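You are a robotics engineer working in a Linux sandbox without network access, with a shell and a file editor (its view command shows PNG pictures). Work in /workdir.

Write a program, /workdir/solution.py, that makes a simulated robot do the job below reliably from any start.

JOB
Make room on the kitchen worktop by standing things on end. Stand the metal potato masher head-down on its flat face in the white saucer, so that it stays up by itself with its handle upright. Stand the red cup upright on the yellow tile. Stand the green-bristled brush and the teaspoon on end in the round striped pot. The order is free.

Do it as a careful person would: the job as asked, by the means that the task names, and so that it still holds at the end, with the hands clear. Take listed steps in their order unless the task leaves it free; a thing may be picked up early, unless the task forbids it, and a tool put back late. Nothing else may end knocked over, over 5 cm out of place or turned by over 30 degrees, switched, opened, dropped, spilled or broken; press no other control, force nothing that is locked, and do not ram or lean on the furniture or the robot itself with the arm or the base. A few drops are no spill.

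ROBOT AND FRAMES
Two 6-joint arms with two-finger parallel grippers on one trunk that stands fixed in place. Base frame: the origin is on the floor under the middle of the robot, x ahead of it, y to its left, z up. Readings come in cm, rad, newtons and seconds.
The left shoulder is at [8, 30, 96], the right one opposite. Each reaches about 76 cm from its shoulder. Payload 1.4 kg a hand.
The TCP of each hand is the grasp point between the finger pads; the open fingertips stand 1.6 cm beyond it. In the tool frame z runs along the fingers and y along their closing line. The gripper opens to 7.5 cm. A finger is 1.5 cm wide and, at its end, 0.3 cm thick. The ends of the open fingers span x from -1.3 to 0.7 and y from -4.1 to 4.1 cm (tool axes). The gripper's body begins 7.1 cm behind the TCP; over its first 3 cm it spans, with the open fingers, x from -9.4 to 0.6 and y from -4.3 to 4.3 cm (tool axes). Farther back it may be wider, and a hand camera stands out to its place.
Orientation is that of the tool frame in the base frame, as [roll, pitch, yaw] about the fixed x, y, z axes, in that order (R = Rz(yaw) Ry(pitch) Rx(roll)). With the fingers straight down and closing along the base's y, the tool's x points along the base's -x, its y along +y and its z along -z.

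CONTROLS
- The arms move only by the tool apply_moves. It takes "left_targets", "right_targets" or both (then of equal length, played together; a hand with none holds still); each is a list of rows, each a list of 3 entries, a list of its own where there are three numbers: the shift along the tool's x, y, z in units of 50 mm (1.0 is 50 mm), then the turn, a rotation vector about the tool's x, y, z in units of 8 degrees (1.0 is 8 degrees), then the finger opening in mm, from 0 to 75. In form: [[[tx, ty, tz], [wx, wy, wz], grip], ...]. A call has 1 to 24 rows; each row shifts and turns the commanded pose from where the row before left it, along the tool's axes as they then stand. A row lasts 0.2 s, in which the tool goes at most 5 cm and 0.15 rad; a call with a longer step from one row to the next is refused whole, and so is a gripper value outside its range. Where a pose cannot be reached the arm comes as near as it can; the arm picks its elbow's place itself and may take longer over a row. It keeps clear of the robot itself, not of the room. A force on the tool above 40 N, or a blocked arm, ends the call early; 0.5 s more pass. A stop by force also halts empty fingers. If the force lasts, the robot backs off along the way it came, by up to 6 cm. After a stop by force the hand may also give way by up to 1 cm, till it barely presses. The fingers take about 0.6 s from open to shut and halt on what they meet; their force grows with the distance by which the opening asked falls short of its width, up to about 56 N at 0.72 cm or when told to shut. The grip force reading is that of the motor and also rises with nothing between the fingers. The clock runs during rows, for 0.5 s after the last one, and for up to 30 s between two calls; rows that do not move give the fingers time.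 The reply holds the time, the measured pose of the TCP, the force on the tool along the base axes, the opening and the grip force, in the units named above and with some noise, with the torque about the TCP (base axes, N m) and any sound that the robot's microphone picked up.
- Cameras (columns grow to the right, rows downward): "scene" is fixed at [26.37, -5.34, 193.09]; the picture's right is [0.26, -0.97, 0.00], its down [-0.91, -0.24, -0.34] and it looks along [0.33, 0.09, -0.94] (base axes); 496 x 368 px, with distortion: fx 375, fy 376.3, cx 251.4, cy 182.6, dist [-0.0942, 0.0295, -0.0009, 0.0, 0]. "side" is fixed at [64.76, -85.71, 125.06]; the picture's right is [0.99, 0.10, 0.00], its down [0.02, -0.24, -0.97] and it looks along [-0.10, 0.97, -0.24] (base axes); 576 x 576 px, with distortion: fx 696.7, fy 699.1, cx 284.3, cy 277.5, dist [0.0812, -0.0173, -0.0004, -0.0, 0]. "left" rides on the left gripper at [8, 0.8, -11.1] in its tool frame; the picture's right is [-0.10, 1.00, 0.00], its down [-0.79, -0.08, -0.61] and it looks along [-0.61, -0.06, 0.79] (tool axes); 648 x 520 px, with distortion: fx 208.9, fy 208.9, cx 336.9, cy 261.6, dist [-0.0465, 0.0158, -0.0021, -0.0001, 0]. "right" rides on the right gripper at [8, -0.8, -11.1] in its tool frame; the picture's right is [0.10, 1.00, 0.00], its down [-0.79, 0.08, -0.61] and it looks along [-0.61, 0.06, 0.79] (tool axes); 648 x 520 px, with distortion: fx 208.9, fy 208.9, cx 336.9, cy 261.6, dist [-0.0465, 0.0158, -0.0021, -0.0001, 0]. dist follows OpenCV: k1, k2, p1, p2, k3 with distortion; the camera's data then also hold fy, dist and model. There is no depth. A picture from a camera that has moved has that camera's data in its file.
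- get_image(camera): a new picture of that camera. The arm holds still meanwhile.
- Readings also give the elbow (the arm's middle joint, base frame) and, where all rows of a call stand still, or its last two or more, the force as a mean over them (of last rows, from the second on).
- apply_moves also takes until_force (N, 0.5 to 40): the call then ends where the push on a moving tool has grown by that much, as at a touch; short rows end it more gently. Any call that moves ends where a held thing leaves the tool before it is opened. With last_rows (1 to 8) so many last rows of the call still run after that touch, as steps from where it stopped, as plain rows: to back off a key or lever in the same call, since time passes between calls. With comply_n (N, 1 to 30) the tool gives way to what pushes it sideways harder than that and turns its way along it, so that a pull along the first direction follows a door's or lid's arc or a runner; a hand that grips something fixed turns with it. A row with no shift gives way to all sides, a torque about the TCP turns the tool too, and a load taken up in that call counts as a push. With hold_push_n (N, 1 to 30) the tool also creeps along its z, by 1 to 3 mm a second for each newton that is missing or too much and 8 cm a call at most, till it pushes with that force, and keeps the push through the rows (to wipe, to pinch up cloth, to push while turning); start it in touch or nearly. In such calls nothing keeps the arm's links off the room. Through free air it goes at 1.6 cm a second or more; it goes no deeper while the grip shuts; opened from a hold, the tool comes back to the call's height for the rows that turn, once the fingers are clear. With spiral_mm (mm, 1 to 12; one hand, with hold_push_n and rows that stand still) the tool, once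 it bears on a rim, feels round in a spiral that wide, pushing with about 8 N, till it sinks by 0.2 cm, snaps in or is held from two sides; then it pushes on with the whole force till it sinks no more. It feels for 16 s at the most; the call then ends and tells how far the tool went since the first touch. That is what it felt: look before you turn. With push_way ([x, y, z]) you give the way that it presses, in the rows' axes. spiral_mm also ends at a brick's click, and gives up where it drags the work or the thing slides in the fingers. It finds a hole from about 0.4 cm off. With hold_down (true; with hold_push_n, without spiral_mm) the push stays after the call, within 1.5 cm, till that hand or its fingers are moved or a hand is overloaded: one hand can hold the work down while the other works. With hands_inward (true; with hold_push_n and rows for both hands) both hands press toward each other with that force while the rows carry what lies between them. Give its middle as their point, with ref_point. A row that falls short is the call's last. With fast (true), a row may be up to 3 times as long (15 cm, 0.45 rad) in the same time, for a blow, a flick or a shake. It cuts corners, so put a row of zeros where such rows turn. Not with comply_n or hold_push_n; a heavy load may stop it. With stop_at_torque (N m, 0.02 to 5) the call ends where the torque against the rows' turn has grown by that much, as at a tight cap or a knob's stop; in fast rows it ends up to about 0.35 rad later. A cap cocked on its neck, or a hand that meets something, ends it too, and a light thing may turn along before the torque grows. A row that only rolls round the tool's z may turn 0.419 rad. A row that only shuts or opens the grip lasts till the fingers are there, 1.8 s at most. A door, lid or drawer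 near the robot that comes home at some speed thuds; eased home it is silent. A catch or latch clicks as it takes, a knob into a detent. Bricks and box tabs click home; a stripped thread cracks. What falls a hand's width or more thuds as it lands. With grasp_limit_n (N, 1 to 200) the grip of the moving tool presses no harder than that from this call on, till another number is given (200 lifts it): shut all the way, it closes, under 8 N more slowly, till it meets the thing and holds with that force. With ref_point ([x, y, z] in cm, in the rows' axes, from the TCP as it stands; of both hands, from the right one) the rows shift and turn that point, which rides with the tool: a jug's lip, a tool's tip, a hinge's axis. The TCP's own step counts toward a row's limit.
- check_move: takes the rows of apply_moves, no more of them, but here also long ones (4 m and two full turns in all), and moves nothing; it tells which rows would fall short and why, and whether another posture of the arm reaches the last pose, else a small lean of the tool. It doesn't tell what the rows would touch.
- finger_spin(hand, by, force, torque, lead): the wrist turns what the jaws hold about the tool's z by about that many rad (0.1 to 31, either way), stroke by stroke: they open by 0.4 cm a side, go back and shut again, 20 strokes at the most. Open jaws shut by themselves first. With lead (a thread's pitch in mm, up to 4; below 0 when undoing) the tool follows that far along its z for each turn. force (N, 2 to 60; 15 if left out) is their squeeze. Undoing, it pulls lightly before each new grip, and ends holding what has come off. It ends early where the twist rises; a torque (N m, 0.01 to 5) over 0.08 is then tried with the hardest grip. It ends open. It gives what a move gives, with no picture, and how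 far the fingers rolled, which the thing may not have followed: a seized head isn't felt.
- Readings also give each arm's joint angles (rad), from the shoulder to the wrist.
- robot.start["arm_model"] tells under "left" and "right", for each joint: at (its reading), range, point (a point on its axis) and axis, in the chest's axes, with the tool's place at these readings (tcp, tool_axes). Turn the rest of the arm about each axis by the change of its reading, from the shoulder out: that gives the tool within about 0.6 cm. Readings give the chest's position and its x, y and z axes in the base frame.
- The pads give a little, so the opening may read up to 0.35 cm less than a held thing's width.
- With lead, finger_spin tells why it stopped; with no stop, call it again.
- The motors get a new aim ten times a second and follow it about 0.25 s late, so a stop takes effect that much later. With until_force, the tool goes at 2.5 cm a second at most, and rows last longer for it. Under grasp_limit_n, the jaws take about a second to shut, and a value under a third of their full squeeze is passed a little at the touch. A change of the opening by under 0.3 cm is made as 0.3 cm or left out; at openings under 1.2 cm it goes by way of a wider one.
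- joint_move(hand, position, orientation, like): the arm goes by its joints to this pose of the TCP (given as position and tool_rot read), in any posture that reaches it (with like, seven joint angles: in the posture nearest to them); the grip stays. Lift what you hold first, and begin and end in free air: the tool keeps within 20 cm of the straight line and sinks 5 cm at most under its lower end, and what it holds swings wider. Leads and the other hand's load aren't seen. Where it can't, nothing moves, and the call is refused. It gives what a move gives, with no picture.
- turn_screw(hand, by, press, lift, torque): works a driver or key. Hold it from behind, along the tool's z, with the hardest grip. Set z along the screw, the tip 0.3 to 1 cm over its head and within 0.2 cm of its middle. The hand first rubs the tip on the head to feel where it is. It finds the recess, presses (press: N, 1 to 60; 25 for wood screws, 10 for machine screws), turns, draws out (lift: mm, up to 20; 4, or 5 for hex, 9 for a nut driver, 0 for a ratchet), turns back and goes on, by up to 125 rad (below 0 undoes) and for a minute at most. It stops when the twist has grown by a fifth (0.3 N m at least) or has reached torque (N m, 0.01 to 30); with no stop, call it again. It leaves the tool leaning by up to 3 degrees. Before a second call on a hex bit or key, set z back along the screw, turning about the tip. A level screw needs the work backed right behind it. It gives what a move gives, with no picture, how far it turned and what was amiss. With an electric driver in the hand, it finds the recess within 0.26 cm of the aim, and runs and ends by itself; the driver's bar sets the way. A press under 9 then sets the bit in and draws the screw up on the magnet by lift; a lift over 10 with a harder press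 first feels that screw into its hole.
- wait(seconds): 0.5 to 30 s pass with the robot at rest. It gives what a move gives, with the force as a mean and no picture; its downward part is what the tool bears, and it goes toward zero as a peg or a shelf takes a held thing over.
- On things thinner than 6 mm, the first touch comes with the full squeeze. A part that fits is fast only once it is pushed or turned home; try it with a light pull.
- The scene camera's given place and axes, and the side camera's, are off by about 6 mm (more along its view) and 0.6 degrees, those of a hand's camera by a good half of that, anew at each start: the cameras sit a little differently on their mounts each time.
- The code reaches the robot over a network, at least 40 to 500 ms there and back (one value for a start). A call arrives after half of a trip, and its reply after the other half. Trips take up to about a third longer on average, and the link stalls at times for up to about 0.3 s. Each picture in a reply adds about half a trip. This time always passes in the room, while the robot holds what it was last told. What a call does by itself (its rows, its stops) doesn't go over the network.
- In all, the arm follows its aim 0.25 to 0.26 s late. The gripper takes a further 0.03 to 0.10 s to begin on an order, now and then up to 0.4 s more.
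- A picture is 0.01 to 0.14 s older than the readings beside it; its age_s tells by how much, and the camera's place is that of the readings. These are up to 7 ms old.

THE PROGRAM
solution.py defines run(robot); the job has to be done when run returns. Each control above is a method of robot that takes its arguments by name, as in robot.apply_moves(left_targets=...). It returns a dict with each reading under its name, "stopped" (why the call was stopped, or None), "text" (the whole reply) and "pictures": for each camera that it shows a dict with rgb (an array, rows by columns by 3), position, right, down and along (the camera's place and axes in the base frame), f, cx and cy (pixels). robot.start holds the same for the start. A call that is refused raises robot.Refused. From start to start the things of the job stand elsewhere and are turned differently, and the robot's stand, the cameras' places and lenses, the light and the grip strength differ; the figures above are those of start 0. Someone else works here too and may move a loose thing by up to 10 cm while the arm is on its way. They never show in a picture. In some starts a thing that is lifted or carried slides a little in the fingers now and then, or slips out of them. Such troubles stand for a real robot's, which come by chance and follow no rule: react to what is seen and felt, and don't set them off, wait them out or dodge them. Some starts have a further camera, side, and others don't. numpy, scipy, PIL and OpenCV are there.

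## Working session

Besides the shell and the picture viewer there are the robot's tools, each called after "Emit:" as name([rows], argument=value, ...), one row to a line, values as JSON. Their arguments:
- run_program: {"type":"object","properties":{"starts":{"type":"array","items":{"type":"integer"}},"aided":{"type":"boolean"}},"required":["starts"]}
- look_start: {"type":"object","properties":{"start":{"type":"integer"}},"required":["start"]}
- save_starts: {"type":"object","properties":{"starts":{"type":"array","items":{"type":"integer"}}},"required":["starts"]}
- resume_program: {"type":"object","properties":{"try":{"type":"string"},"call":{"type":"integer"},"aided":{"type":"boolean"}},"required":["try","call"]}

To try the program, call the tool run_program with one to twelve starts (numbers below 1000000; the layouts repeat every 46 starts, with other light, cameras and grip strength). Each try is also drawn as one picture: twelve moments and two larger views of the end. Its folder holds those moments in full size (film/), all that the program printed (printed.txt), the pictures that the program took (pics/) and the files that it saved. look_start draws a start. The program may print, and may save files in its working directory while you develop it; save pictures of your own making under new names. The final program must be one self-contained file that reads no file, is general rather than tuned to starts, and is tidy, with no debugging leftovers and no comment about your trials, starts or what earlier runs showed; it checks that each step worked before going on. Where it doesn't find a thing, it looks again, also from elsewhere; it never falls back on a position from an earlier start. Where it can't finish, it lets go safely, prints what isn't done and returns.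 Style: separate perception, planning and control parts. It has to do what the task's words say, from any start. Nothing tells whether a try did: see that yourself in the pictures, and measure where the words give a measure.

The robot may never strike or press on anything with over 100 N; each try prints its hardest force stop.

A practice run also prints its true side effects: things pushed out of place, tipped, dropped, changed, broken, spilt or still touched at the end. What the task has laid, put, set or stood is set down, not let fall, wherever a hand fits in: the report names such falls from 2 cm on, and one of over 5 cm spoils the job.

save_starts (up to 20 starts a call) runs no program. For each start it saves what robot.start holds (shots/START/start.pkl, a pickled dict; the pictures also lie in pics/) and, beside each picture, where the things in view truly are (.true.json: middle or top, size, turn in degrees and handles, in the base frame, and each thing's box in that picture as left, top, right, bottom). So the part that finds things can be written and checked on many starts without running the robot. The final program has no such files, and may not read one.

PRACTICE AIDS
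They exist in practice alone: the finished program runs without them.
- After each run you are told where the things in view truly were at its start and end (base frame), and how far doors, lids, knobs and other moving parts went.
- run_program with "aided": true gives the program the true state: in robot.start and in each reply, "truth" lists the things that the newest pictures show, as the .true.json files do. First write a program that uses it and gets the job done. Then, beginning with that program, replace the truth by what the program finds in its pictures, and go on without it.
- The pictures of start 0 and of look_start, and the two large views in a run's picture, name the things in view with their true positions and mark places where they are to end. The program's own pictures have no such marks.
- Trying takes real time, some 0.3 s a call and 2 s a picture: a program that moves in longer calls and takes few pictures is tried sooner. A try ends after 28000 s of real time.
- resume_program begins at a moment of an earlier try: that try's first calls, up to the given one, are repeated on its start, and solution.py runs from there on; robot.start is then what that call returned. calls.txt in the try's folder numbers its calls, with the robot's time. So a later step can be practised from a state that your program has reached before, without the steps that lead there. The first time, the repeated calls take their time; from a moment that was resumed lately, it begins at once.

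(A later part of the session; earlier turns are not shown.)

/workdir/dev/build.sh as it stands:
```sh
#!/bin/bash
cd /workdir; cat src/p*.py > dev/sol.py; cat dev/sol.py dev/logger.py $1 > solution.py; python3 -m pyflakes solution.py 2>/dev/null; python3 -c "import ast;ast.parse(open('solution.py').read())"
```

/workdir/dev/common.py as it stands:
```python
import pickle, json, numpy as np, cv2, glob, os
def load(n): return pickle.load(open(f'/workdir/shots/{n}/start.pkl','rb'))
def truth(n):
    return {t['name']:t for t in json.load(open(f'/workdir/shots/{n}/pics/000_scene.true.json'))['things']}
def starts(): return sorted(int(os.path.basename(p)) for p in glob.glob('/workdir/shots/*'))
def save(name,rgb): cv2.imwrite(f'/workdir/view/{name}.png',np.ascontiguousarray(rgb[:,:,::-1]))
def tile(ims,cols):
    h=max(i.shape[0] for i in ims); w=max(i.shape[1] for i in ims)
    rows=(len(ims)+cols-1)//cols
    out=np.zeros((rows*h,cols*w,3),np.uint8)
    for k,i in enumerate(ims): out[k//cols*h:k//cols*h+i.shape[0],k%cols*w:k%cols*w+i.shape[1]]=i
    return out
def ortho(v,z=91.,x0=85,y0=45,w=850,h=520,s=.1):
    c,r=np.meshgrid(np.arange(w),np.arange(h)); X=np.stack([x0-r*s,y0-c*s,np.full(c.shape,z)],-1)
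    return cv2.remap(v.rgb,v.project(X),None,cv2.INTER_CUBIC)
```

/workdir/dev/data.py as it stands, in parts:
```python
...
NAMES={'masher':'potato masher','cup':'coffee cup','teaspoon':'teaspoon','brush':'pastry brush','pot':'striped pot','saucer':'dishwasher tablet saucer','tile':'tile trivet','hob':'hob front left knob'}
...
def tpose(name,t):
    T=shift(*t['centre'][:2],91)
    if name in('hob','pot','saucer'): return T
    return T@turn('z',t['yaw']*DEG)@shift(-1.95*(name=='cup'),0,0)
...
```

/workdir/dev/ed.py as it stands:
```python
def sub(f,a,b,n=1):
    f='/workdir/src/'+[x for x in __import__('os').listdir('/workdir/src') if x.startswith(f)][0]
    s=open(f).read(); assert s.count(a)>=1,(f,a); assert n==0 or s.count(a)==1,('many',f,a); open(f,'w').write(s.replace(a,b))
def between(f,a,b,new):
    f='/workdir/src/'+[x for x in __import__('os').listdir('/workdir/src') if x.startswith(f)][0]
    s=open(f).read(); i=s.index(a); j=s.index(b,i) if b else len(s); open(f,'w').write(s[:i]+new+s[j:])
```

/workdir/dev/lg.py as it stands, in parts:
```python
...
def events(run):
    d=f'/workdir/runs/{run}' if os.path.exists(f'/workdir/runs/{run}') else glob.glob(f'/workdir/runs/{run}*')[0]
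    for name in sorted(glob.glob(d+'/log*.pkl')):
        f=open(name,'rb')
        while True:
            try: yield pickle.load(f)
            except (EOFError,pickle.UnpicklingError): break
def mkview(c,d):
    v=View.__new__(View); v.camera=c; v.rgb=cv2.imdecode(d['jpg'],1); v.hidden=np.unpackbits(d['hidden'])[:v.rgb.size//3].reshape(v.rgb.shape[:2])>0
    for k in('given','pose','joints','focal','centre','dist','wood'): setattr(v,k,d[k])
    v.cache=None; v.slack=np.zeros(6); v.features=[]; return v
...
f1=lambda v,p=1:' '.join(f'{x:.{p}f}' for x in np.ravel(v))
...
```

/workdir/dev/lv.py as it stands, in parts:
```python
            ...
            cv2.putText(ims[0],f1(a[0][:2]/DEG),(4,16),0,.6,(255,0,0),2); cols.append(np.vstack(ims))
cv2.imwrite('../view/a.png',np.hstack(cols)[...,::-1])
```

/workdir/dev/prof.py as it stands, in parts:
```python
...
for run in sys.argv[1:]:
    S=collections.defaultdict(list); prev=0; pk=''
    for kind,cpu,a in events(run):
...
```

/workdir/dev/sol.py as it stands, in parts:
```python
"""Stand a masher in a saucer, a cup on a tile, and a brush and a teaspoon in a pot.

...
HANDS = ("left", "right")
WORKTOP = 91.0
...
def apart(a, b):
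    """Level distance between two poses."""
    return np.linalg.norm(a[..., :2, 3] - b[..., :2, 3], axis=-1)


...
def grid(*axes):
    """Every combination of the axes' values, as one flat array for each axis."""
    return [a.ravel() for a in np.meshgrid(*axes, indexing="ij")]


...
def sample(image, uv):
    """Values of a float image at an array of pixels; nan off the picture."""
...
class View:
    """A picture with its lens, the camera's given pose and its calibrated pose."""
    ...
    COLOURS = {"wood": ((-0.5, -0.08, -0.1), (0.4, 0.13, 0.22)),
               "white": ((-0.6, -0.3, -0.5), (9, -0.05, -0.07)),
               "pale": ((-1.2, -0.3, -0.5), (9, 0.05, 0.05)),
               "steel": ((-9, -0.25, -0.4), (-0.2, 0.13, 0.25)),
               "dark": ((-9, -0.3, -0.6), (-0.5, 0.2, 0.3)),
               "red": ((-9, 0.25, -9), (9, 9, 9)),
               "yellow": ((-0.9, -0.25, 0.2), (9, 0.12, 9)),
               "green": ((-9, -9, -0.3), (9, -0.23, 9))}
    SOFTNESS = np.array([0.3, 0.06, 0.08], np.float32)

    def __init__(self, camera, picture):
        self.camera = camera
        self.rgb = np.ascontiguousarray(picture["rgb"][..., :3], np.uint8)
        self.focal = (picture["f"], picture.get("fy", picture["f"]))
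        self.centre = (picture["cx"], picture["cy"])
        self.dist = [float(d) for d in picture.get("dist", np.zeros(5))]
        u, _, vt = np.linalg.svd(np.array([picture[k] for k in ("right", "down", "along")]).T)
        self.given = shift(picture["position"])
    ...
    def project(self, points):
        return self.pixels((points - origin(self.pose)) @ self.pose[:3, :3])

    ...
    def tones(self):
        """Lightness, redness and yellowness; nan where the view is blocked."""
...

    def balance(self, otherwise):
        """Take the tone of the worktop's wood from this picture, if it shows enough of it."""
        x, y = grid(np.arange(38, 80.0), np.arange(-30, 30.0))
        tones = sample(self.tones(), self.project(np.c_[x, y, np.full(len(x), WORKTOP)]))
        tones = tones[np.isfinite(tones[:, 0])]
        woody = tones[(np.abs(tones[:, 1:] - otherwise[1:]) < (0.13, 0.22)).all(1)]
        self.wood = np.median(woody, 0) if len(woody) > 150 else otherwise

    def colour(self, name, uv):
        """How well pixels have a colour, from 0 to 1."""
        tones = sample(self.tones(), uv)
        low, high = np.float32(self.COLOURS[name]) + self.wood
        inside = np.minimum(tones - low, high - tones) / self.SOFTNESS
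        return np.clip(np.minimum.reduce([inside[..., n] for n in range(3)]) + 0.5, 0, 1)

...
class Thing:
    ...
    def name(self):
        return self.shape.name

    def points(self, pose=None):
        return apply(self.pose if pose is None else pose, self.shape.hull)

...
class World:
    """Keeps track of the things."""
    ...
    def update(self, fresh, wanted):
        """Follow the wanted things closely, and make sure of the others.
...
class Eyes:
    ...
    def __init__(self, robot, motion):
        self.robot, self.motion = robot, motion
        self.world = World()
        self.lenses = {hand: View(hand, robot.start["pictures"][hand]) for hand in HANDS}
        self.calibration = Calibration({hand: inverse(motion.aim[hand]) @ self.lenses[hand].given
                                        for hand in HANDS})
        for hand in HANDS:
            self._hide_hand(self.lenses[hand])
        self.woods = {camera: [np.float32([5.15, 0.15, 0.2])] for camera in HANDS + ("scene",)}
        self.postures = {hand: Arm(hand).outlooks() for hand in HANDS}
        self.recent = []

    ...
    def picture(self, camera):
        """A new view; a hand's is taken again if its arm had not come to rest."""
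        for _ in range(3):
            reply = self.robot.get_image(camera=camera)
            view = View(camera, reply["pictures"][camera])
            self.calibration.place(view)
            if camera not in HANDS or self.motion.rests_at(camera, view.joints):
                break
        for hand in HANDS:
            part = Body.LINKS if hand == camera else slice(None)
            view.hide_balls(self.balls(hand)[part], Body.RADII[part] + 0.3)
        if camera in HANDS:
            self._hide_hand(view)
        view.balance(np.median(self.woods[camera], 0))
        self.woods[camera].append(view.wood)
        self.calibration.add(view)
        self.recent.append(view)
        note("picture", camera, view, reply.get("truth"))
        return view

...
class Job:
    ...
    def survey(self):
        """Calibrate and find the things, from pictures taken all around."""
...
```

```bash
cd /workdir/dev; export OMP_NUM_THREADS=1 OPENBLAS_NUM_THREADS=1; cat cal1.py | head -30; cat > wood.py <<'EOF'
from lg import *
def plain(v):
    x, y = grid(np.arange(38, 80.0), np.arange(-30, 30.0))
    t = sample(v.tones(), v.project(np.c_[x, y, np.full(len(x), WORKTOP)])); t=t[np.isfinite(t[:,0])]
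    return np.median(t,0) if len(t)>150 else np.full(3,np.nan), len(t)
R=[]
for n in range(60):
    st=load(n); v=View('scene',st['pictures']['scene']); R.append(np.r_[n,plain(v)[0]])
R=np.array(R); print(np.percentile(R[:,1:],[0,5,50,95,100],axis=0).round(2)); print(R[np.argsort(R[:,2])[[0,1,2,-3,-2,-1]]].round(2))
for run in sorted(os.listdir('../runs')):
    if run<'016': continue
    o=''; seen={}
    for kind,cpu,a in events(run):
        if kind=='cal': break
        if kind=='picture':
            v=mkview(a[0],a[1]); seen.setdefault(a[0],[]).append((plain(v),v.wood))
    for c,l in seen.items():
        P=np.array([x[0][0] for x in l]); o+=f" | {c[0]} first {f1(P[0],2)} n{l[0][0][1]} used {f1(np.median([x[1] for x in l],0),2)}"
    print(run[4:],o)
EOF
python3 wood.py
```

```text
from common import *; from sol import *; import sys,time
np.set_printoptions(precision=2,suppress=True,linewidth=200)
def readpose(r,h):
    T=shift(r[h+'_position']); T[:3,:3]=Rotation.from_euler('xyz',r[h+'_tool_rot']).as_matrix(); return T
def gripmask():
    m=np.zeros((520,648),np.uint8)
    cv2.fillPoly(m,[np.array([(270,225),(295,225),(295,330),(385,330),(385,222),(410,222),(535,340),(490,420),(450,520),(240,520),(200,400),(160,345)])],1)
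    return m>0
def calib(run,sel=None):
    st,log=pickle.load(open(run+'/log.pkl','rb'))
    C=Calibration({h:inverse(readpose(st,h))@View(h,st['pictures'][h]).given for h in HANDS})
    for k,r in enumerate(log):
        (c,p),=r['pictures'].items()
        if c=='side' or (sel is not None and k not in sel): continue
        v=View(c,p); v.truth=r.get('truth'); v.k=k
        if c in HANDS: v.hidden=gripmask()
        C.place(v); C.add(v)
    C.adjust([.05,.03,.02,.01,.006,.004,.003,.003,.003]); return C
def report(C):
    for h in HANDS:
        e=C.errors[C.SPAN[h]]; sl=np.array([v.slack for v in C.views if v.camera==h])
        print(' ',h[0],e[:6]/DEG,'sag',e[6:9]/DEG,'base',e[9:12],'mount',e[12:15],e[15:]/DEG,'slack',abs(sl[:,:3]).mean(0),abs(sl[:,3:]).mean(0)/DEG)
    print('  scene',C.errors[36:39],C.errors[39:]/DEG)
if __name__=='__main__':
    from cal2 import anchor
    for run in sys.argv[1:]:
        t=time.time(); C=calib(run); print(run,len(C.matches),round(time.time()-t),'off',anchor(C,int(run.split('start')[1])).ravel()); report(C)
        pickle.dump(C,open(run+'/cal.pkl','wb'))
[[4.81 0.04 0.09]
 [4.87 0.08 0.13]
 [5.06 0.16 0.23]
 [5.21 0.21 0.31]
 [5.27 0.21 0.33]]
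[[59.    4.97  0.04  0.11]
 [ 5.    5.09  0.04  0.09]
 [23.    5.07  0.08  0.14]
 [29.    4.88  0.21  0.25]
 [32.    4.96  0.21  0.28]
 [55.    4.89  0.21  0.3 ]]
start279  | s first 4.87 0.07 0.11 n2520 used 4.85 0.08 0.12 | l first 5.04 0.06 0.12 n484 used 5.05 0.07 0.12 | r first 5.01 0.03 0.07 n447 used 5.02 0.06 0.10
start281  | s first 5.04 0.17 0.22 n2520 used 5.07 0.17 0.22 | l first 5.22 0.11 0.19 n467 used 5.23 0.13 0.21 | r first 5.09 0.09 0.14 n436 used 5.10 0.10 0.15
start285  | s first 4.99 0.13 0.19 n2520 used 5.00 0.13 0.19 | l first 5.03 0.12 0.19 n444 used 5.03 0.12 0.19 | r first 5.04 0.13 0.19 n447 used 4.95 0.14 0.21
start286  | s first 5.14 0.14 0.21 n2520 used 5.16 0.14 0.21 | l first 5.11 0.10 0.18 n483 used 5.09 0.12 0.19 | r first 5.06 0.17 0.24 n427 used 5.14 0.16 0.22
start288  | s first 5.02 0.16 0.26 n2520 used 5.04 0.16 0.26 | l first 4.87 0.17 0.27 n460 used 4.82 0.17 0.27 | r first 5.14 0.17 0.29 n221 used 5.10 0.19 0.29
start289  | s first 5.38 0.05 0.13 n2520 used 5.39 0.05 0.13 | l first 5.15 0.09 0.18 n471 used 5.15 0.08 0.16 | r first 4.94 0.01 0.06 n401 used 5.09 0.04 0.10
start290  | s first 5.09 0.15 0.18 n2520 used 5.11 0.15 0.18 | l first 4.92 0.10 0.13 n445 used 4.95 0.11 0.14 | r first 4.93 0.15 0.16 n412 used 5.02 0.14 0.16
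start291  | s first 5.11 0.10 0.19 n2509 used 5.09 0.10 0.20 | l first 5.21 0.08 0.16 n501 used 5.16 0.08 0.16 | r first 5.07 0.08 0.14 n418 used 5.13 0.09 0.16
start292  | s first 5.07 0.06 0.15 n2520 used 5.06 0.07 0.15 | l first 4.87 0.06 0.11 n472 used 4.90 0.07 0.11 | r first 4.99 0.03 0.05 n431 used 4.99 0.05 0.07
start293  | s first 5.12 0.18 0.25 n2520 used 5.14 0.18 0.24 | l first 5.24 0.10 0.20 n478 used 5.17 0.11 0.20 | r first 5.05 0.16 0.22 n435 used 5.16 0.15 0.22
start294  | s first 5.04 0.18 0.25 n2510 used 5.06 0.18 0.24 | l first 4.97 0.15 0.22 n464 used 5.02 0.16 0.22 | r first 4.90 0.21 0.27 n421 used 4.96 0.19 0.26
start295  | s first 5.03 0.16 0.24 n2520 used 5.05 0.16 0.23 | l first 5.11 0.14 0.21 n462 used 5.09 0.15 0.22 | r first 5.10 0.14 0.20 n432 used 5.16 0.15 0.21
start296  | s first 5.06 0.20 0.28 n2520 used 5.09 0.20 0.27 | l first 5.37 0.11 0.19 n489 used 5.29 0.12 0.20 | r first 5.09 0.26 0.33 n419 used 5.18 0.25 0.33
start300  | s first 5.06 0.15 0.23 n2520 used 5.07 0.15 0.22 | l first 5.06 0.14 0.23 n493 used 5.06 0.14 0.23 | r first 4.81 0.11 0.20 n436 used 4.99 0.12 0.20
start301  | s first 5.14 0.14 0.21 n2520 used 5.16 0.14 0.20 | l first 5.14 0.21 0.29 n462 used 5.10 0.21 0.29 | r first 5.23 0.11 0.17 n415 used 5.27 0.13 0.19
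start302  | s first 4.93 0.22 0.32 n2520 used 4.94 0.21 0.31 | l first 5.02 0.20 0.31 n497 used 5.03 0.20 0.31 | r first 4.99 0.15 0.24 n439 used 4.98 0.16 0.25
start303  | s first 5.06 0.17 0.21 n2515 used 5.08 0.17 0.21 | l first 5.23 0.20 0.27 n465 used 5.25 0.19 0.25 | r first 5.24 0.13 0.16 n429 used 5.23 0.13 0.18
start306  | s first 5.12 0.22 0.28 n2520 used 5.14 0.22 0.28 | l first 5.33 0.15 0.23 n493 used 5.16 0.16 0.24 | r first 5.34 0.10 0.16 n427 used 5.41 0.10 0.17
start307  | s first 5.06 0.23 0.36 n2520 used 5.09 0.23 0.35 | l first 5.04 0.19 0.30 n440 used 5.01 0.20 0.31 | r first 4.82 0.23 0.34 n441 used 4.89 0.20 0.32
start308  | s first 5.12 0.21 0.26 n2520 used 5.15 0.20 0.25 | l first 5.14 0.15 0.22 n475 used 5.18 0.15 0.21 | r first 5.04 0.16 0.20 n466 used 5.16 0.15 0.20
start310  | s first 4.83 0.16 0.23 n2520 used 4.84 0.16 0.23 | l first 4.78 0.13 0.18 n467 used 4.97 0.15 0.20 | r first 4.95 0.12 0.16 n441 used 4.91 0.14 0.18
start311  | s first 4.97 0.11 0.20 n2520 used 4.95 0.12 0.20 | l first 4.94 0.09 0.18 n491 used 4.93 0.09 0.19 | r first 5.07 0.09 0.17 n431 used 5.12 0.10 0.19
start312  | s first 5.06 0.10 0.16 n2520 used 5.06 0.10 0.16 | l first 5.10 0.11 0.18 n456 used 5.13 0.11 0.18 | r first 4.99 0.14 0.20 n423 used 4.97 0.14 0.20
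start313  | s first 5.07 0.10 0.18 n2520 used 5.08 0.11 0.18 | l first 4.95 0.10 0.18 n480 used 5.14 0.10 0.15 | r first 5.08 0.14 0.21 n450 used 5.11 0.14 0.22
start314  | s first 5.16 0.15 0.23 n2520 used 5.17 0.15 0.23 | l first 4.96 0.09 0.11 n469 used 5.07 0.20 0.28 | r first 4.89 0.19 0.28 n433 used 5.04 0.18 0.26
start315  | s first 5.17 0.14 0.18 n2520 used 5.18 0.14 0.18 | l first 5.07 0.18 0.23 n470 used 5.23 0.15 0.21 | r first 5.16 0.21 0.24 n389 used 5.19 0.21 0.25
start316  | s first 4.99 0.21 0.30 n2520 used 5.00 0.21 0.29 | l first 4.88 0.19 0.27 n478 used 4.92 0.20 0.27 | r first 4.84 0.20 0.32 n516 used 4.92 0.20 0.28
start318  | s first 4.98 0.39 0.52 n2520 used 5.15 0.15 0.20 | l first 5.11 0.21 0.33 n481 used 5.11 0.22 0.33 | r first 5.08 0.16 0.28 n451 used 5.13 0.15 0.27
start319  | s first 5.16 0.16 0.21 n2520 used 5.18 0.15 0.21 | l first 4.88 0.15 0.22 n458 used 5.09 0.14 0.19 | r first 5.19 0.12 0.16 n403 used 5.26 0.11 0.16
start321  | s first 5.05 0.25 0.35 n2520 used 5.08 0.24 0.34 | l first 4.86 0.22 0.31 n456 used 5.09 0.21 0.30 | r first 4.97 0.23 0.33 n473 used 5.00 0.22 0.30
start323  | s first 5.07 0.16 0.23 n2504 used 5.09 0.16 0.23 | l first 5.15 0.17 0.25 n454 used 5.10 0.17 0.23 | r first 5.15 0.14 0.20 n428 used 5.13 0.16 0.22
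```

Emit:
save_starts(starts=[1000,1001,1002,1003,1004,1005,1006,1007,1008,1009,1010,1011,1012,1013,1014,1015,1016,1017,1018,318])

```text
shots/1000: start.pkl, pics/000_scene.true.json, pics/000_right.true.json, pics/000_left.true.json, pics/000_side.true.json
shots/1001: start.pkl, pics/000_scene.true.json, pics/000_right.true.json, pics/000_left.true.json, pics/000_side.true.json
shots/1002: start.pkl, pics/000_scene.true.json, pics/000_right.true.json, pics/000_left.true.json, pics/000_side.true.json
shots/1003: start.pkl, pics/000_scene.true.json, pics/000_right.true.json, pics/000_left.true.json, pics/000_side.true.json
shots/1004: start.pkl, pics/000_scene.true.json, pics/000_right.true.json, pics/000_left.true.json, pics/000_side.true.json
shots/1005: start.pkl, pics/000_scene.true.json, pics/000_right.true.json, pics/000_left.true.json, pics/000_side.true.json
shots/1006: start.pkl, pics/000_scene.true.json, pics/000_right.true.json, pics/000_left.true.json, pics/000_side.true.json
shots/1007: start.pkl, pics/000_scene.true.json, pics/000_right.true.json, pics/000_left.true.json, pics/000_side.true.json
shots/1008: start.pkl, pics/000_scene.true.json, pics/000_right.true.json, pics/000_left.true.json, pics/000_side.true.json
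shots/1009: start.pkl, pics/000_scene.true.json, pics/000_right.true.json, pics/000_left.true.json, pics/000_side.true.json
shots/1010: start.pkl, pics/000_scene.true.json, pics/000_right.true.json, pics/000_left.true.json, pics/000_side.true.json
shots/1011: start.pkl, pics/000_scene.true.json, pics/000_right.true.json, pics/000_left.true.json, pics/000_side.true.json
shots/1012: start.pkl, pics/000_scene.true.json, pics/000_right.true.json, pics/000_left.true.json, pics/000_side.true.json
shots/1013: start.pkl, pics/000_scene.true.json, pics/000_right.true.json, pics/000_left.true.json, pics/000_side.true.json
shots/1014: start.pkl, pics/000_scene.true.json, pics/000_right.true.json, pics/000_left.true.json, pics/000_side.true.json
shots/1015: start.pkl, pics/000_scene.true.json, pics/000_right.true.json, pics/000_left.true.json, pics/000_side.true.json
shots/1016: start.pkl, pics/000_scene.true.json, pics/000_right.true.json, pics/000_left.true.json, pics/000_side.true.json
shots/1017: start.pkl, pics/000_scene.true.json, pics/000_right.true.json, pics/000_left.true.json, pics/000_side.true.json
shots/1018: start.pkl, pics/000_scene.true.json, pics/000_right.true.json, pics/000_left.true.json, pics/000_side.true.json
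shots/318: start.pkl, pics/000_scene.true.json, pics/000_right.true.json, pics/000_left.true.json, pics/000_side.true.json
```

Emit:
save_starts(starts=[1020,1021,1022,1023,1024,1025,1026,1027,1028,1029,1030,1031,1032,1033,1034,1035,1036,1037,1038,1039])

```text
shots/1020: start.pkl, pics/000_scene.true.json, pics/000_right.true.json, pics/000_left.true.json, pics/000_side.true.json
shots/1021: start.pkl, pics/000_scene.true.json, pics/000_right.true.json, pics/000_left.true.json, pics/000_side.true.json
shots/1022: start.pkl, pics/000_scene.true.json, pics/000_right.true.json, pics/000_left.true.json, pics/000_side.true.json
shots/1023: start.pkl, pics/000_scene.true.json, pics/000_right.true.json, pics/000_left.true.json, pics/000_side.true.json
shots/1024: start.pkl, pics/000_scene.true.json, pics/000_right.true.json, pics/000_left.true.json, pics/000_side.true.json
shots/1025: start.pkl, pics/000_scene.true.json, pics/000_right.true.json, pics/000_left.true.json, pics/000_side.true.json
shots/1026: start.pkl, pics/000_scene.true.json, pics/000_right.true.json, pics/000_left.true.json, pics/000_side.true.json
shots/1027: start.pkl, pics/000_scene.true.json, pics/000_right.true.json, pics/000_left.true.json, pics/000_side.true.json
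shots/1028: start.pkl, pics/000_scene.true.json, pics/000_right.true.json, pics/000_left.true.json, pics/000_side.true.json
shots/1029: start.pkl, pics/000_scene.true.json, pics/000_right.true.json, pics/000_left.true.json, pics/000_side.true.json
shots/1030: start.pkl, pics/000_scene.true.json, pics/000_right.true.json, pics/000_left.true.json, pics/000_side.true.json
shots/1031: start.pkl, pics/000_scene.true.json, pics/000_right.true.json, pics/000_left.true.json, pics/000_side.true.json
shots/1032: start.pkl, pics/000_scene.true.json, pics/000_right.true.json, pics/000_left.true.json, pics/000_side.true.json
shots/1033: start.pkl, pics/000_scene.true.json, pics/000_right.true.json, pics/000_left.true.json, pics/000_side.true.json
shots/1034: start.pkl, pics/000_scene.true.json, pics/000_right.true.json, pics/000_left.true.json, pics/000_side.true.json
shots/1035: start.pkl, pics/000_scene.true.json, pics/000_right.true.json, pics/000_left.true.json, pics/000_side.true.json
shots/1036: start.pkl, pics/000_scene.true.json, pics/000_right.true.json, pics/000_left.true.json, pics/000_side.true.json
shots/1037: start.pkl, pics/000_scene.true.json, pics/000_right.true.json, pics/000_left.true.json, pics/000_side.true.json
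shots/1038: start.pkl, pics/000_scene.true.json, pics/000_right.true.json, pics/000_left.true.json, pics/000_side.true.json
shots/1039: start.pkl, pics/000_scene.true.json, pics/000_right.true.json, pics/000_left.true.json, pics/000_side.true.json
```

Emit:
save_starts(starts=[1040,1041,1042,1043,1044,1045,1046,1047,1048,1049,1050,1051,1052,1053,1054,1055,1056,1057,1058,1059])

```text
shots/1040: start.pkl, pics/000_scene.true.json, pics/000_right.true.json, pics/000_left.true.json, pics/000_side.true.json
shots/1041: start.pkl, pics/000_scene.true.json, pics/000_right.true.json, pics/000_left.true.json, pics/000_side.true.json
shots/1042: start.pkl, pics/000_scene.true.json, pics/000_right.true.json, pics/000_left.true.json, pics/000_side.true.json
shots/1043: start.pkl, pics/000_scene.true.json, pics/000_right.true.json, pics/000_left.true.json, pics/000_side.true.json
shots/1044: start.pkl, pics/000_scene.true.json, pics/000_right.true.json, pics/000_left.true.json, pics/000_side.true.json
shots/1045: start.pkl, pics/000_scene.true.json, pics/000_right.true.json, pics/000_left.true.json, pics/000_side.true.json
shots/1046: start.pkl, pics/000_scene.true.json, pics/000_right.true.json, pics/000_left.true.json, pics/000_side.true.json
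shots/1047: start.pkl, pics/000_scene.true.json, pics/000_right.true.json, pics/000_left.true.json, pics/000_side.true.json
shots/1048: start.pkl, pics/000_scene.true.json, pics/000_right.true.json, pics/000_left.true.json, pics/000_side.true.json
shots/1049: start.pkl, pics/000_scene.true.json, pics/000_right.true.json, pics/000_left.true.json, pics/000_side.true.json
shots/1050: start.pkl, pics/000_scene.true.json, pics/000_right.true.json, pics/000_left.true.json, pics/000_side.true.json
shots/1051: start.pkl, pics/000_scene.true.json, pics/000_right.true.json, pics/000_left.true.json, pics/000_side.true.json
shots/1052: start.pkl, pics/000_scene.true.json, pics/000_right.true.json, pics/000_left.true.json, pics/000_side.true.json
shots/1053: start.pkl, pics/000_scene.true.json, pics/000_right.true.json, pics/000_left.true.json, pics/000_side.true.json
shots/1054: start.pkl, pics/000_scene.true.json, pics/000_right.true.json, pics/000_left.true.json, pics/000_side.true.json
shots/1055: start.pkl, pics/000_scene.true.json, pics/000_right.true.json, pics/000_left.true.json, pics/000_side.true.json
shots/1056: start.pkl, pics/000_scene.true.json, pics/000_right.true.json, pics/000_left.true.json, pics/000_side.true.json
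shots/1057: start.pkl, pics/000_scene.true.json, pics/000_right.true.json, pics/000_left.true.json, pics/000_side.true.json
shots/1058: start.pkl, pics/000_scene.true.json, pics/000_right.true.json, pics/000_left.true.json, pics/000_side.true.json
shots/1059: start.pkl, pics/000_scene.true.json, pics/000_right.true.json, pics/000_left.true.json, pics/000_side.true.json
```

Emit:
save_starts(starts=[1060,1061,1062,1063,1064,1065,1066,1067,1068,1069,1070,1071,1072,1073,1074,1075,1076,1077,1078,1079])

```text
shots/1060: start.pkl, pics/000_scene.true.json, pics/000_right.true.json, pics/000_left.true.json, pics/000_side.true.json
shots/1061: start.pkl, pics/000_scene.true.json, pics/000_right.true.json, pics/000_left.true.json, pics/000_side.true.json
shots/1062: start.pkl, pics/000_scene.true.json, pics/000_right.true.json, pics/000_left.true.json, pics/000_side.true.json
shots/1063: start.pkl, pics/000_scene.true.json, pics/000_right.true.json, pics/000_left.true.json, pics/000_side.true.json
shots/1064: start.pkl, pics/000_scene.true.json, pics/000_right.true.json, pics/000_left.true.json, pics/000_side.true.json
shots/1065: start.pkl, pics/000_scene.true.json, pics/000_right.true.json, pics/000_left.true.json, pics/000_side.true.json
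shots/1066: start.pkl, pics/000_scene.true.json, pics/000_right.true.json, pics/000_left.true.json, pics/000_side.true.json
shots/1067: start.pkl, pics/000_scene.true.json, pics/000_right.true.json, pics/000_left.true.json, pics/000_side.true.json
shots/1068: start.pkl, pics/000_scene.true.json, pics/000_right.true.json, pics/000_left.true.json, pics/000_side.true.json
shots/1069: start.pkl, pics/000_scene.true.json, pics/000_right.true.json, pics/000_left.true.json, pics/000_side.true.json
shots/1070: start.pkl, pics/000_scene.true.json, pics/000_right.true.json, pics/000_left.true.json, pics/000_side.true.json
shots/1071: start.pkl, pics/000_scene.true.json, pics/000_right.true.json, pics/000_left.true.json, pics/000_side.true.json
shots/1072: start.pkl, pics/000_scene.true.json, pics/000_right.true.json, pics/000_left.true.json, pics/000_side.true.json
shots/1073: start.pkl, pics/000_scene.true.json, pics/000_right.true.json, pics/000_left.true.json, pics/000_side.true.json
shots/1074: start.pkl, pics/000_scene.true.json, pics/000_right.true.json, pics/000_left.true.json, pics/000_side.true.json
shots/1075: start.pkl, pics/000_scene.true.json, pics/000_right.true.json, pics/000_left.true.json, pics/000_side.true.json
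shots/1076: start.pkl, pics/000_scene.true.json, pics/000_right.true.json, pics/000_left.true.json, pics/000_side.true.json
shots/1077: start.pkl, pics/000_scene.true.json, pics/000_right.true.json, pics/000_left.true.json, pics/000_side.true.json
shots/1078: start.pkl, pics/000_scene.true.json, pics/000_right.true.json, pics/000_left.true.json, pics/000_side.true.json
shots/1079: start.pkl, pics/000_scene.true.json, pics/000_right.true.json, pics/000_left.true.json, pics/000_side.true.json
```

Emit:
save_starts(starts=[1080,1081,1082,1083,1084,1085,1086,1087,1088,1089,1090,1091,1092,1093,1094,1095,1096,1097,1098,1099])

```text
shots/1080: start.pkl, pics/000_scene.true.json, pics/000_right.true.json, pics/000_left.true.json, pics/000_side.true.json
shots/1081: start.pkl, pics/000_scene.true.json, pics/000_right.true.json, pics/000_left.true.json, pics/000_side.true.json
shots/1082: start.pkl, pics/000_scene.true.json, pics/000_right.true.json, pics/000_left.true.json, pics/000_side.true.json
shots/1083: start.pkl, pics/000_scene.true.json, pics/000_right.true.json, pics/000_left.true.json, pics/000_side.true.json
shots/1084: start.pkl, pics/000_scene.true.json, pics/000_right.true.json, pics/000_left.true.json, pics/000_side.true.json
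shots/1085: start.pkl, pics/000_scene.true.json, pics/000_right.true.json, pics/000_left.true.json, pics/000_side.true.json
shots/1086: start.pkl, pics/000_scene.true.json, pics/000_right.true.json, pics/000_left.true.json, pics/000_side.true.json
shots/1087: start.pkl, pics/000_scene.true.json, pics/000_right.true.json, pics/000_left.true.json, pics/000_side.true.json
shots/1088: start.pkl, pics/000_scene.true.json, pics/000_right.true.json, pics/000_left.true.json, pics/000_side.true.json
shots/1089: start.pkl, pics/000_scene.true.json, pics/000_right.true.json, pics/000_left.true.json, pics/000_side.true.json
shots/1090: start.pkl, pics/000_scene.true.json, pics/000_right.true.json, pics/000_left.true.json, pics/000_side.true.json
shots/1091: start.pkl, pics/000_scene.true.json, pics/000_right.true.json, pics/000_left.true.json, pics/000_side.true.json
shots/1092: start.pkl, pics/000_scene.true.json, pics/000_right.true.json, pics/000_left.true.json, pics/000_side.true.json
shots/1093: start.pkl, pics/000_scene.true.json, pics/000_right.true.json, pics/000_left.true.json, pics/000_side.true.json
shots/1094: start.pkl, pics/000_scene.true.json, pics/000_right.true.json, pics/000_left.true.json, pics/000_side.true.json
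shots/1095: start.pkl, pics/000_scene.true.json, pics/000_right.true.json, pics/000_left.true.json, pics/000_side.true.json
shots/1096: start.pkl, pics/000_scene.true.json, pics/000_right.true.json, pics/000_left.true.json, pics/000_side.true.json
shots/1097: start.pkl, pics/000_scene.true.json, pics/000_right.true.json, pics/000_left.true.json, pics/000_side.true.json
shots/1098: start.pkl, pics/000_scene.true.json, pics/000_right.true.json, pics/000_left.true.json, pics/000_side.true.json
shots/1099: start.pkl, pics/000_scene.true.json, pics/000_right.true.json, pics/000_left.true.json, pics/000_side.true.json
```

```bash
cd /workdir/dev; export OMP_NUM_THREADS=1 OPENBLAS_NUM_THREADS=1; cat > wood2.py <<'EOF'
from lg import *
R=[];ims={}
ids=sorted(int(x) for x in os.listdir('../shots'))
for n in ids:
    st=load(n); v=View('scene',st['pictures']['scene'])
    x, y = grid(np.arange(38, 80.0), np.arange(-30, 30.0))
    t = sample(v.tones(), v.project(np.c_[x, y, np.full(len(x), WORKTOP)])); t=t[np.isfinite(t[:,0])]
    row=[n,*np.median(t,0),np.subtract(*np.percentile(t[:,0],[85,15]))]
    g=v.rgb.astype(np.float32).mean(2); hp=g-cv2.GaussianBlur(g,(0,0),1); row+=[np.median(abs(hp)),np.percentile(abs(hp),99)]
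    for h in HANDS:
        w=View(h,st['pictures'][h]); row+=list(np.mean(w.tones().reshape(-1,3),0))
        g=w.rgb.astype(np.float32).mean(2); hp=g-cv2.GaussianBlur(g,(0,0),1); row+=[np.median(abs(hp)),np.percentile(abs(hp),99)]
    R.append(row); ims[n]=v.rgb
R=np.array(R); names='L r y spread noise sharp lL lr ly lnoise lsharp rL rr ry rnoise rsharp'.split()
for k,nm in enumerate(names,1):
    o=np.argsort(R[:,k]); print(nm,np.percentile(R[:,k],[5,50,95]).round(2),'low',[(int(R[i,0]),round(float(R[i,k]),2)) for i in o[:3]],'high',[(int(R[i,0]),round(float(R[i,k]),2)) for i in o[-4:]])
pick=[]
for k in range(1,7):
    o=np.argsort(R[:,k]); pick+=[int(R[o[0],0]),int(R[o[-1],0])]
t=[cv2.putText(cv2.resize(ims[n],(372,276),interpolation=cv2.INTER_AREA),str(n),(5,20),0,.7,(0,255,255),2) for n in pick]
cv2.imwrite('../view/a.png',np.vstack([np.hstack(t[i:i+4]) for i in (0,4,8)])[...,::-1])
EOF
python3 wood2.py
```

```text
L [4.87 5.07 5.21] low [(1091, 4.68), (8, 4.81), (1021, 4.82)] high [(1009, 5.24), (1088, 5.24), (54, 5.27), (1005, 5.32)]
r [0.08 0.16 0.22] low [(1078, -0.03), (59, 0.04), (5, 0.04)] high [(1006, 0.24), (1083, 0.25), (1041, 0.26), (318, 0.39)]
y [0.14 0.23 0.32] low [(1078, 0.04), (1074, 0.08), (5, 0.09)] high [(1073, 0.33), (1062, 0.35), (1041, 0.36), (318, 0.52)]
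spread [0.29 0.36 0.54] low [(1081, 0.26), (1091, 0.26), (23, 0.27)] high [(1049, 0.57), (1092, 0.57), (1093, 0.63), (32, 0.7)]
noise [0.85 1.34 2.01] low [(1037, 0.69), (1091, 0.71), (38, 0.74)] high [(21, 2.13), (1086, 2.15), (1051, 2.17), (1036, 2.2)]
sharp [24.67 34.84 49.42] low [(1091, 18.48), (8, 20.27), (1010, 23.12)] high [(1006, 50.29), (1063, 51.87), (1036, 51.99), (1079, 55.06)]
lL [4.31 4.49 4.77] low [(1066, 4.1), (39, 4.26), (1091, 4.27)] high [(1028, 4.83), (58, 4.83), (1039, 4.84), (1078, 4.88)]
lr [0.09 0.2  0.27] low [(1078, 0.03), (1028, 0.05), (1074, 0.06)] high [(1007, 0.29), (1051, 0.29), (1043, 0.3), (1061, 0.34)]
ly [0.13 0.26 0.35] low [(1074, 0.05), (1038, 0.07), (1078, 0.08)] high [(1062, 0.37), (33, 0.38), (30, 0.38), (1061, 0.41)]
lnoise [0.58 0.92 1.47] low [(10, 0.49), (13, 0.52), (41, 0.53)] high [(33, 1.54), (1078, 1.55), (1057, 1.58), (58, 1.62)]
lsharp [12.51 22.09 34.74] low [(41, 10.03), (1091, 10.65), (13, 11.06)] high [(1074, 36.26), (1077, 36.42), (1035, 37.64), (23, 38.12)]
rL [4.3  4.48 4.69] low [(1007, 4.18), (1014, 4.22), (25, 4.25)] high [(1078, 4.73), (58, 4.73), (1049, 4.74), (1024, 4.76)]
rr [0.08 0.19 0.26] low [(58, 0.01), (1074, 0.05), (1078, 0.06)] high [(50, 0.27), (1035, 0.28), (1064, 0.29), (1043, 0.32)]
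ry [0.14 0.24 0.34] low [(1074, 0.04), (58, 0.06), (16, 0.12)] high [(1062, 0.36), (56, 0.37), (1043, 0.37), (1064, 0.38)]
rnoise [0.49 0.82 1.33] low [(1046, 0.46), (22, 0.46), (31, 0.46)] high [(26, 1.43), (1076, 1.43), (27, 1.5), (1070, 1.52)]
rsharp [ 9.83 16.55 26.33] low [(50, 8.05), (25, 8.68), (1046, 9.27)] high [(34, 29.94), (53, 30.11), (1000, 30.86), (27, 31.76)]
```

View /workdir/view/a.png

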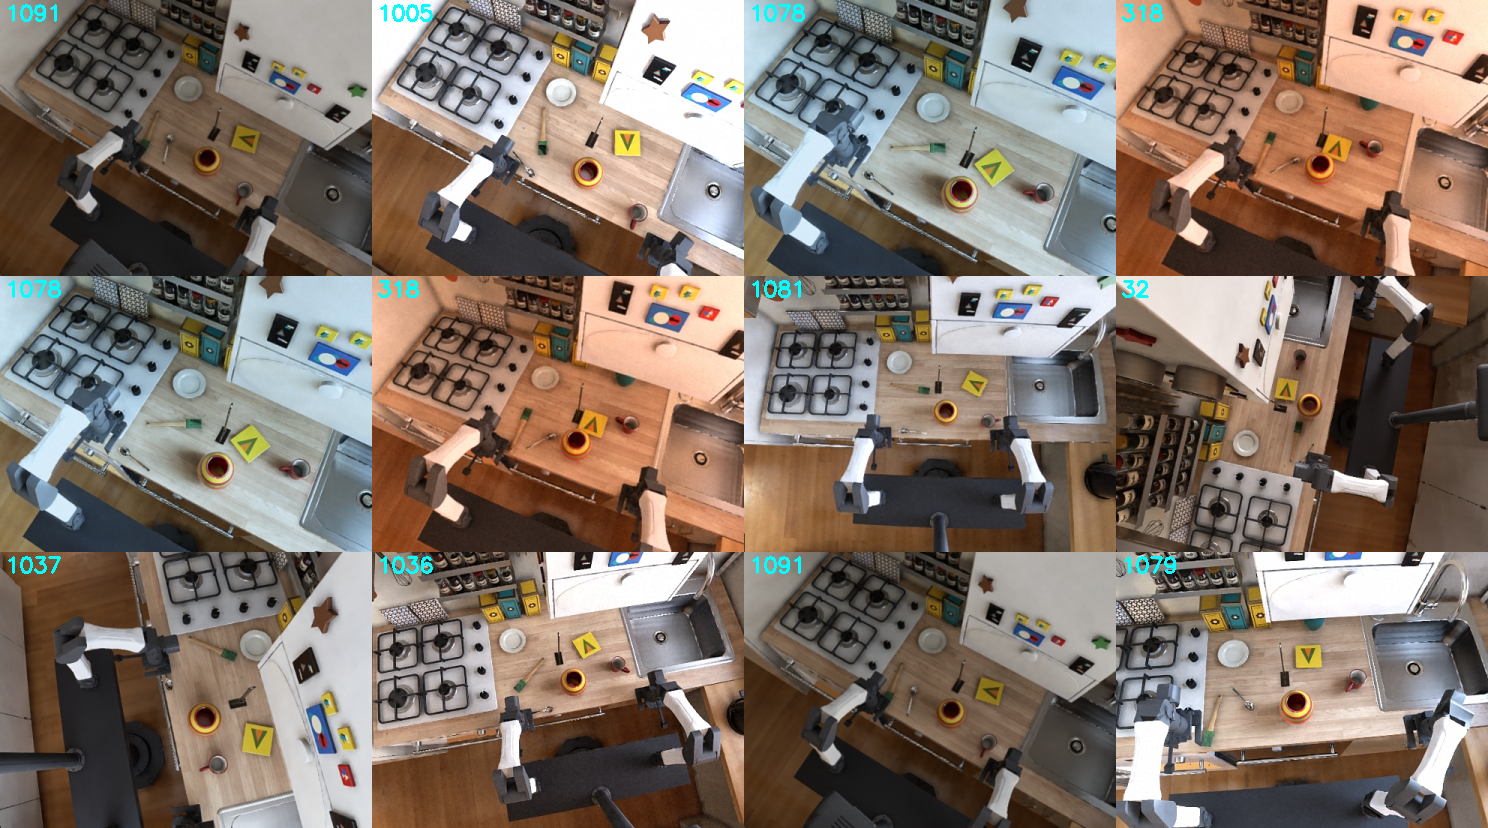

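```bash
cd /workdir/dev; export OMP_NUM_THREADS=1 OPENBLAS_NUM_THREADS=1; python3 - <<'EOF'
from ed import *
between('p3','    def balance(self, otherwise):','    def colour(self','''    def balance(self, woods):
        """Take the tone of the worktop's wood from this picture, if it shows enough of it.

        woods collects the tone that prevails on the worktop in each picture of this camera.
        """
        x, y = grid(np.arange(38, 80.0), np.arange(-30, 30.0))
        tones = sample(self.tones(), self.project(np.c_[x, y, np.full(len(x), WORKTOP)]))
        tones = tones[np.isfinite(tones[:, 0])]
        if len(tones) > self.ENOUGH_WOOD:
            woods.append(np.median(tones, 0))
        usual = np.median(woods or [self.PLAIN_WOOD], 0)
        woody = tones[(np.abs(tones[:, 1:] - usual[1:]) < (0.13, 0.22)).all(1)]
        self.wood = np.median(woody, 0) if len(woody) > self.ENOUGH_WOOD else usual

''')
sub('p3','''    SOFTNESS = np.array([0.3, 0.06, 0.08], np.float32)
''','''    SOFTNESS, PLAIN_WOOD = np.float32([0.3, 0.06, 0.08]), np.float32([5.1, 0.15, 0.22])
    ENOUGH_WOOD = 150
''')
sub('p6','''{camera: [np.float32([5.15, 0.15, 0.2])] for camera in HANDS + ("scene",)}''','collections.defaultdict(list)')
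sub('p6','''        view.balance(np.median(self.woods[camera], 0))
        self.woods[camera].append(view.wood)
''','''        view.balance(self.woods[camera])
''')
EOF
bash build.sh
cat > cast.py <<'EOF'
"""cast.py mode runs: redo the survey's search with altered pictures"""
from lg import *
import sol, zlib
cv2.setNumThreads(1)
def alter(v,mode,rng):
    f=v.rgb.astype(np.float32)
    g={'n':(1,1,1),'o':(1.14,.92,.74),'b':(.85,1.02,1.12),'g':(.92,1.1,.9),'m':(1.08,.9,1.08),'d':(.62,.62,.62),'l':(1.3,1.3,1.3)}.get(mode,(1,1,1))
    f=f*g
    if mode=='s': f=cv2.GaussianBlur(f,(0,0),.8)
    if mode=='z': f=f+rng.normal(0,5,f.shape)
    v.rgb=np.clip(f,0,255).astype(np.uint8); v.cache=None
for run in sys.argv[2:]:
  for modes in sys.argv[1].split(','):
    V,T,c=survey(run); rng=np.random.default_rng(0); woods=collections.defaultdict(list); Q={}
    for v in V: alter(v,modes[('scene','left','right').index(v.camera)],rng); v.balance(woods[v.camera])
    sol.note=lambda k,*a: Q.__setitem__(a[0],a[2:4]) if k=='search' else None
    W=World(); W.update(V,W.loose); o=''
    for th in [W.hob]+W.loose:
        P=tpose(th.name,T[NAMES[th.name]]); q=Q.get(th.name,(0,0))[1]
        if th.pose is None: o+=f' {th.name[:3]} NONE({q:.2f})'; continue
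        e=apart(th.pose,P) if th.name!='teaspoon' and th.name!='brush' else np.linalg.norm(th.points()-th.points(P),axis=1).max()
        o+=f' {th.name[:3]} {q:.2f}'+(' LOST' if th.lost else '')+(f' ERR{e:.1f}' if e>1.3 else '')
    print(run[9:],modes,o,flush=True)
EOF
(python3 cast.py nnn 020_start318 2>&1 | tail -3) ; (python3 cast.py nnn,ooo,bbb,ggg,mmm,ddd,lll,sss,zzz 020_start313 019_start307 > a.txt 2>&1 & python3 cast.py nnn,ooo,bbb,ggg,mmm,ddd,lll,sss,zzz 018_start292 020_start321 > b.txt 2>&1; wait); cat a.txt b.txt
```

```text
318 nnn  hob 0.51 pot 0.44 sau 0.37 til 0.49 mas 0.34 cup 0.40 bru 0.34 tea 0.19
313 nnn  hob 0.52 pot 0.44 sau 0.40 til 0.53 mas 0.36 cup 0.34 bru 0.35 tea 0.23
313 ooo  hob 0.52 pot 0.44 sau 0.39 til 0.53 mas 0.37 cup 0.33 bru 0.35 tea 0.23
313 bbb  hob 0.52 pot 0.44 sau 0.40 til 0.52 mas 0.33 cup 0.34 bru 0.34 tea 0.23
313 ggg  hob 0.52 pot 0.44 sau 0.40 til 0.52 mas 0.34 cup 0.34 bru 0.34 tea 0.23
313 mmm  hob 0.52 pot 0.44 sau 0.40 til 0.53 mas 0.35 cup 0.34 bru 0.35 tea 0.23
313 ddd  hob 0.51 pot 0.44 sau 0.40 til 0.52 mas 0.37 cup 0.34 bru 0.33 tea 0.23
313 lll  hob 0.51 pot 0.42 sau 0.40 til 0.52 mas 0.33 cup 0.33 bru 0.36 tea 0.23
313 sss  hob 0.52 pot 0.44 sau 0.40 til 0.53 mas 0.35 cup 0.33 bru 0.34 tea 0.21
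313 zzz  hob 0.43 pot 0.39 sau 0.35 til 0.46 mas 0.28 cup 0.29 bru 0.29 tea 0.20
307 nnn  hob 0.43 pot 0.45 sau 0.37 til 0.50 mas 0.32 cup 0.27 bru 0.32 tea 0.20
307 ooo  hob 0.42 pot 0.45 sau 0.37 til 0.50 mas 0.37 cup 0.39 bru 0.33 tea 0.21
307 bbb  hob 0.42 pot 0.45 sau 0.37 til 0.50 mas 0.27 cup 0.39 bru 0.31 tea 0.20
307 ggg  hob 0.42 pot 0.45 sau 0.37 til 0.50 mas 0.30 cup 0.28 bru 0.31 tea 0.20
307 mmm  hob 0.42 pot 0.45 sau 0.37 til 0.50 mas 0.31 cup 0.39 bru 0.32 tea 0.20
307 ddd  hob 0.41 pot 0.45 sau 0.37 til 0.49 mas 0.36 cup 0.27 bru 0.31 tea 0.20
307 lll  hob 0.43 pot 0.44 sau 0.37 til 0.50 mas 0.30 cup 0.28 bru 0.32 tea 0.21
307 sss  hob 0.43 pot 0.45 sau 0.37 til 0.50 mas 0.33 cup 0.38 bru 0.31 tea 0.19
307 zzz  hob 0.35 pot 0.39 sau 0.31 til 0.41 mas 0.26 cup 0.33 bru 0.24 tea 0.17
292 nnn  hob 0.47 pot 0.46 sau 0.36 til 0.44 mas 0.28 cup 0.33 bru 0.37 tea 0.18
292 ooo  hob 0.47 pot 0.47 sau 0.35 til 0.43 mas 0.28 cup 0.32 bru 0.36 tea 0.18
292 bbb  hob 0.47 pot 0.46 sau 0.36 til 0.44 mas 0.27 cup 0.33 bru 0.36 tea 0.18
292 ggg  hob 0.47 pot 0.47 sau 0.36 til 0.43 mas 0.28 cup 0.31 bru 0.36 tea 0.18
292 mmm  hob 0.47 pot 0.46 sau 0.36 til 0.44 mas 0.27 cup 0.31 bru 0.37 tea 0.18
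292 ddd  hob 0.46 pot 0.46 sau 0.35 til 0.43 mas 0.27 cup 0.32 bru 0.35 tea 0.17
292 lll  hob 0.47 pot 0.46 sau 0.36 til 0.44 mas 0.27 cup 0.33 bru 0.37 tea 0.18
292 sss  hob 0.47 pot 0.46 sau 0.36 til 0.44 mas 0.28 cup 0.30 bru 0.37 tea 0.17
292 zzz  hob 0.40 pot 0.41 sau 0.30 til 0.37 mas 0.22 cup 0.28 bru 0.28 tea 0.15
321 nnn  hob 0.51 pot 0.44 sau 0.37 til 0.51 mas 0.35 cup 0.36 bru 0.36 tea 0.21
321 ooo  hob 0.52 pot 0.40 sau 0.36 til 0.51 mas 0.36 cup 0.36 bru 0.36 tea 0.21
321 bbb  hob 0.51 pot 0.44 sau 0.37 til 0.51 mas 0.32 cup 0.35 bru 0.33 tea 0.21
321 ggg  hob 0.51 pot 0.44 sau 0.37 til 0.51 mas 0.33 cup 0.36 bru 0.34 tea 0.21
321 mmm  hob 0.51 pot 0.43 sau 0.37 til 0.50 mas 0.35 cup 0.35 bru 0.37 tea 0.21
321 ddd  hob 0.51 pot 0.44 sau 0.37 til 0.50 mas 0.35 cup 0.34 bru 0.34 tea 0.21
321 lll  hob 0.41 pot 0.40 sau 0.37 til 0.51 mas 0.34 cup 0.35 bru 0.37 tea 0.21
321 sss  hob 0.51 pot 0.43 sau 0.37 til 0.50 mas 0.34 cup 0.35 bru 0.36 tea 0.21
321 zzz  hob 0.43 pot 0.39 sau 0.31 til 0.42 mas 0.27 cup 0.30 bru 0.26 tea 0.17
```

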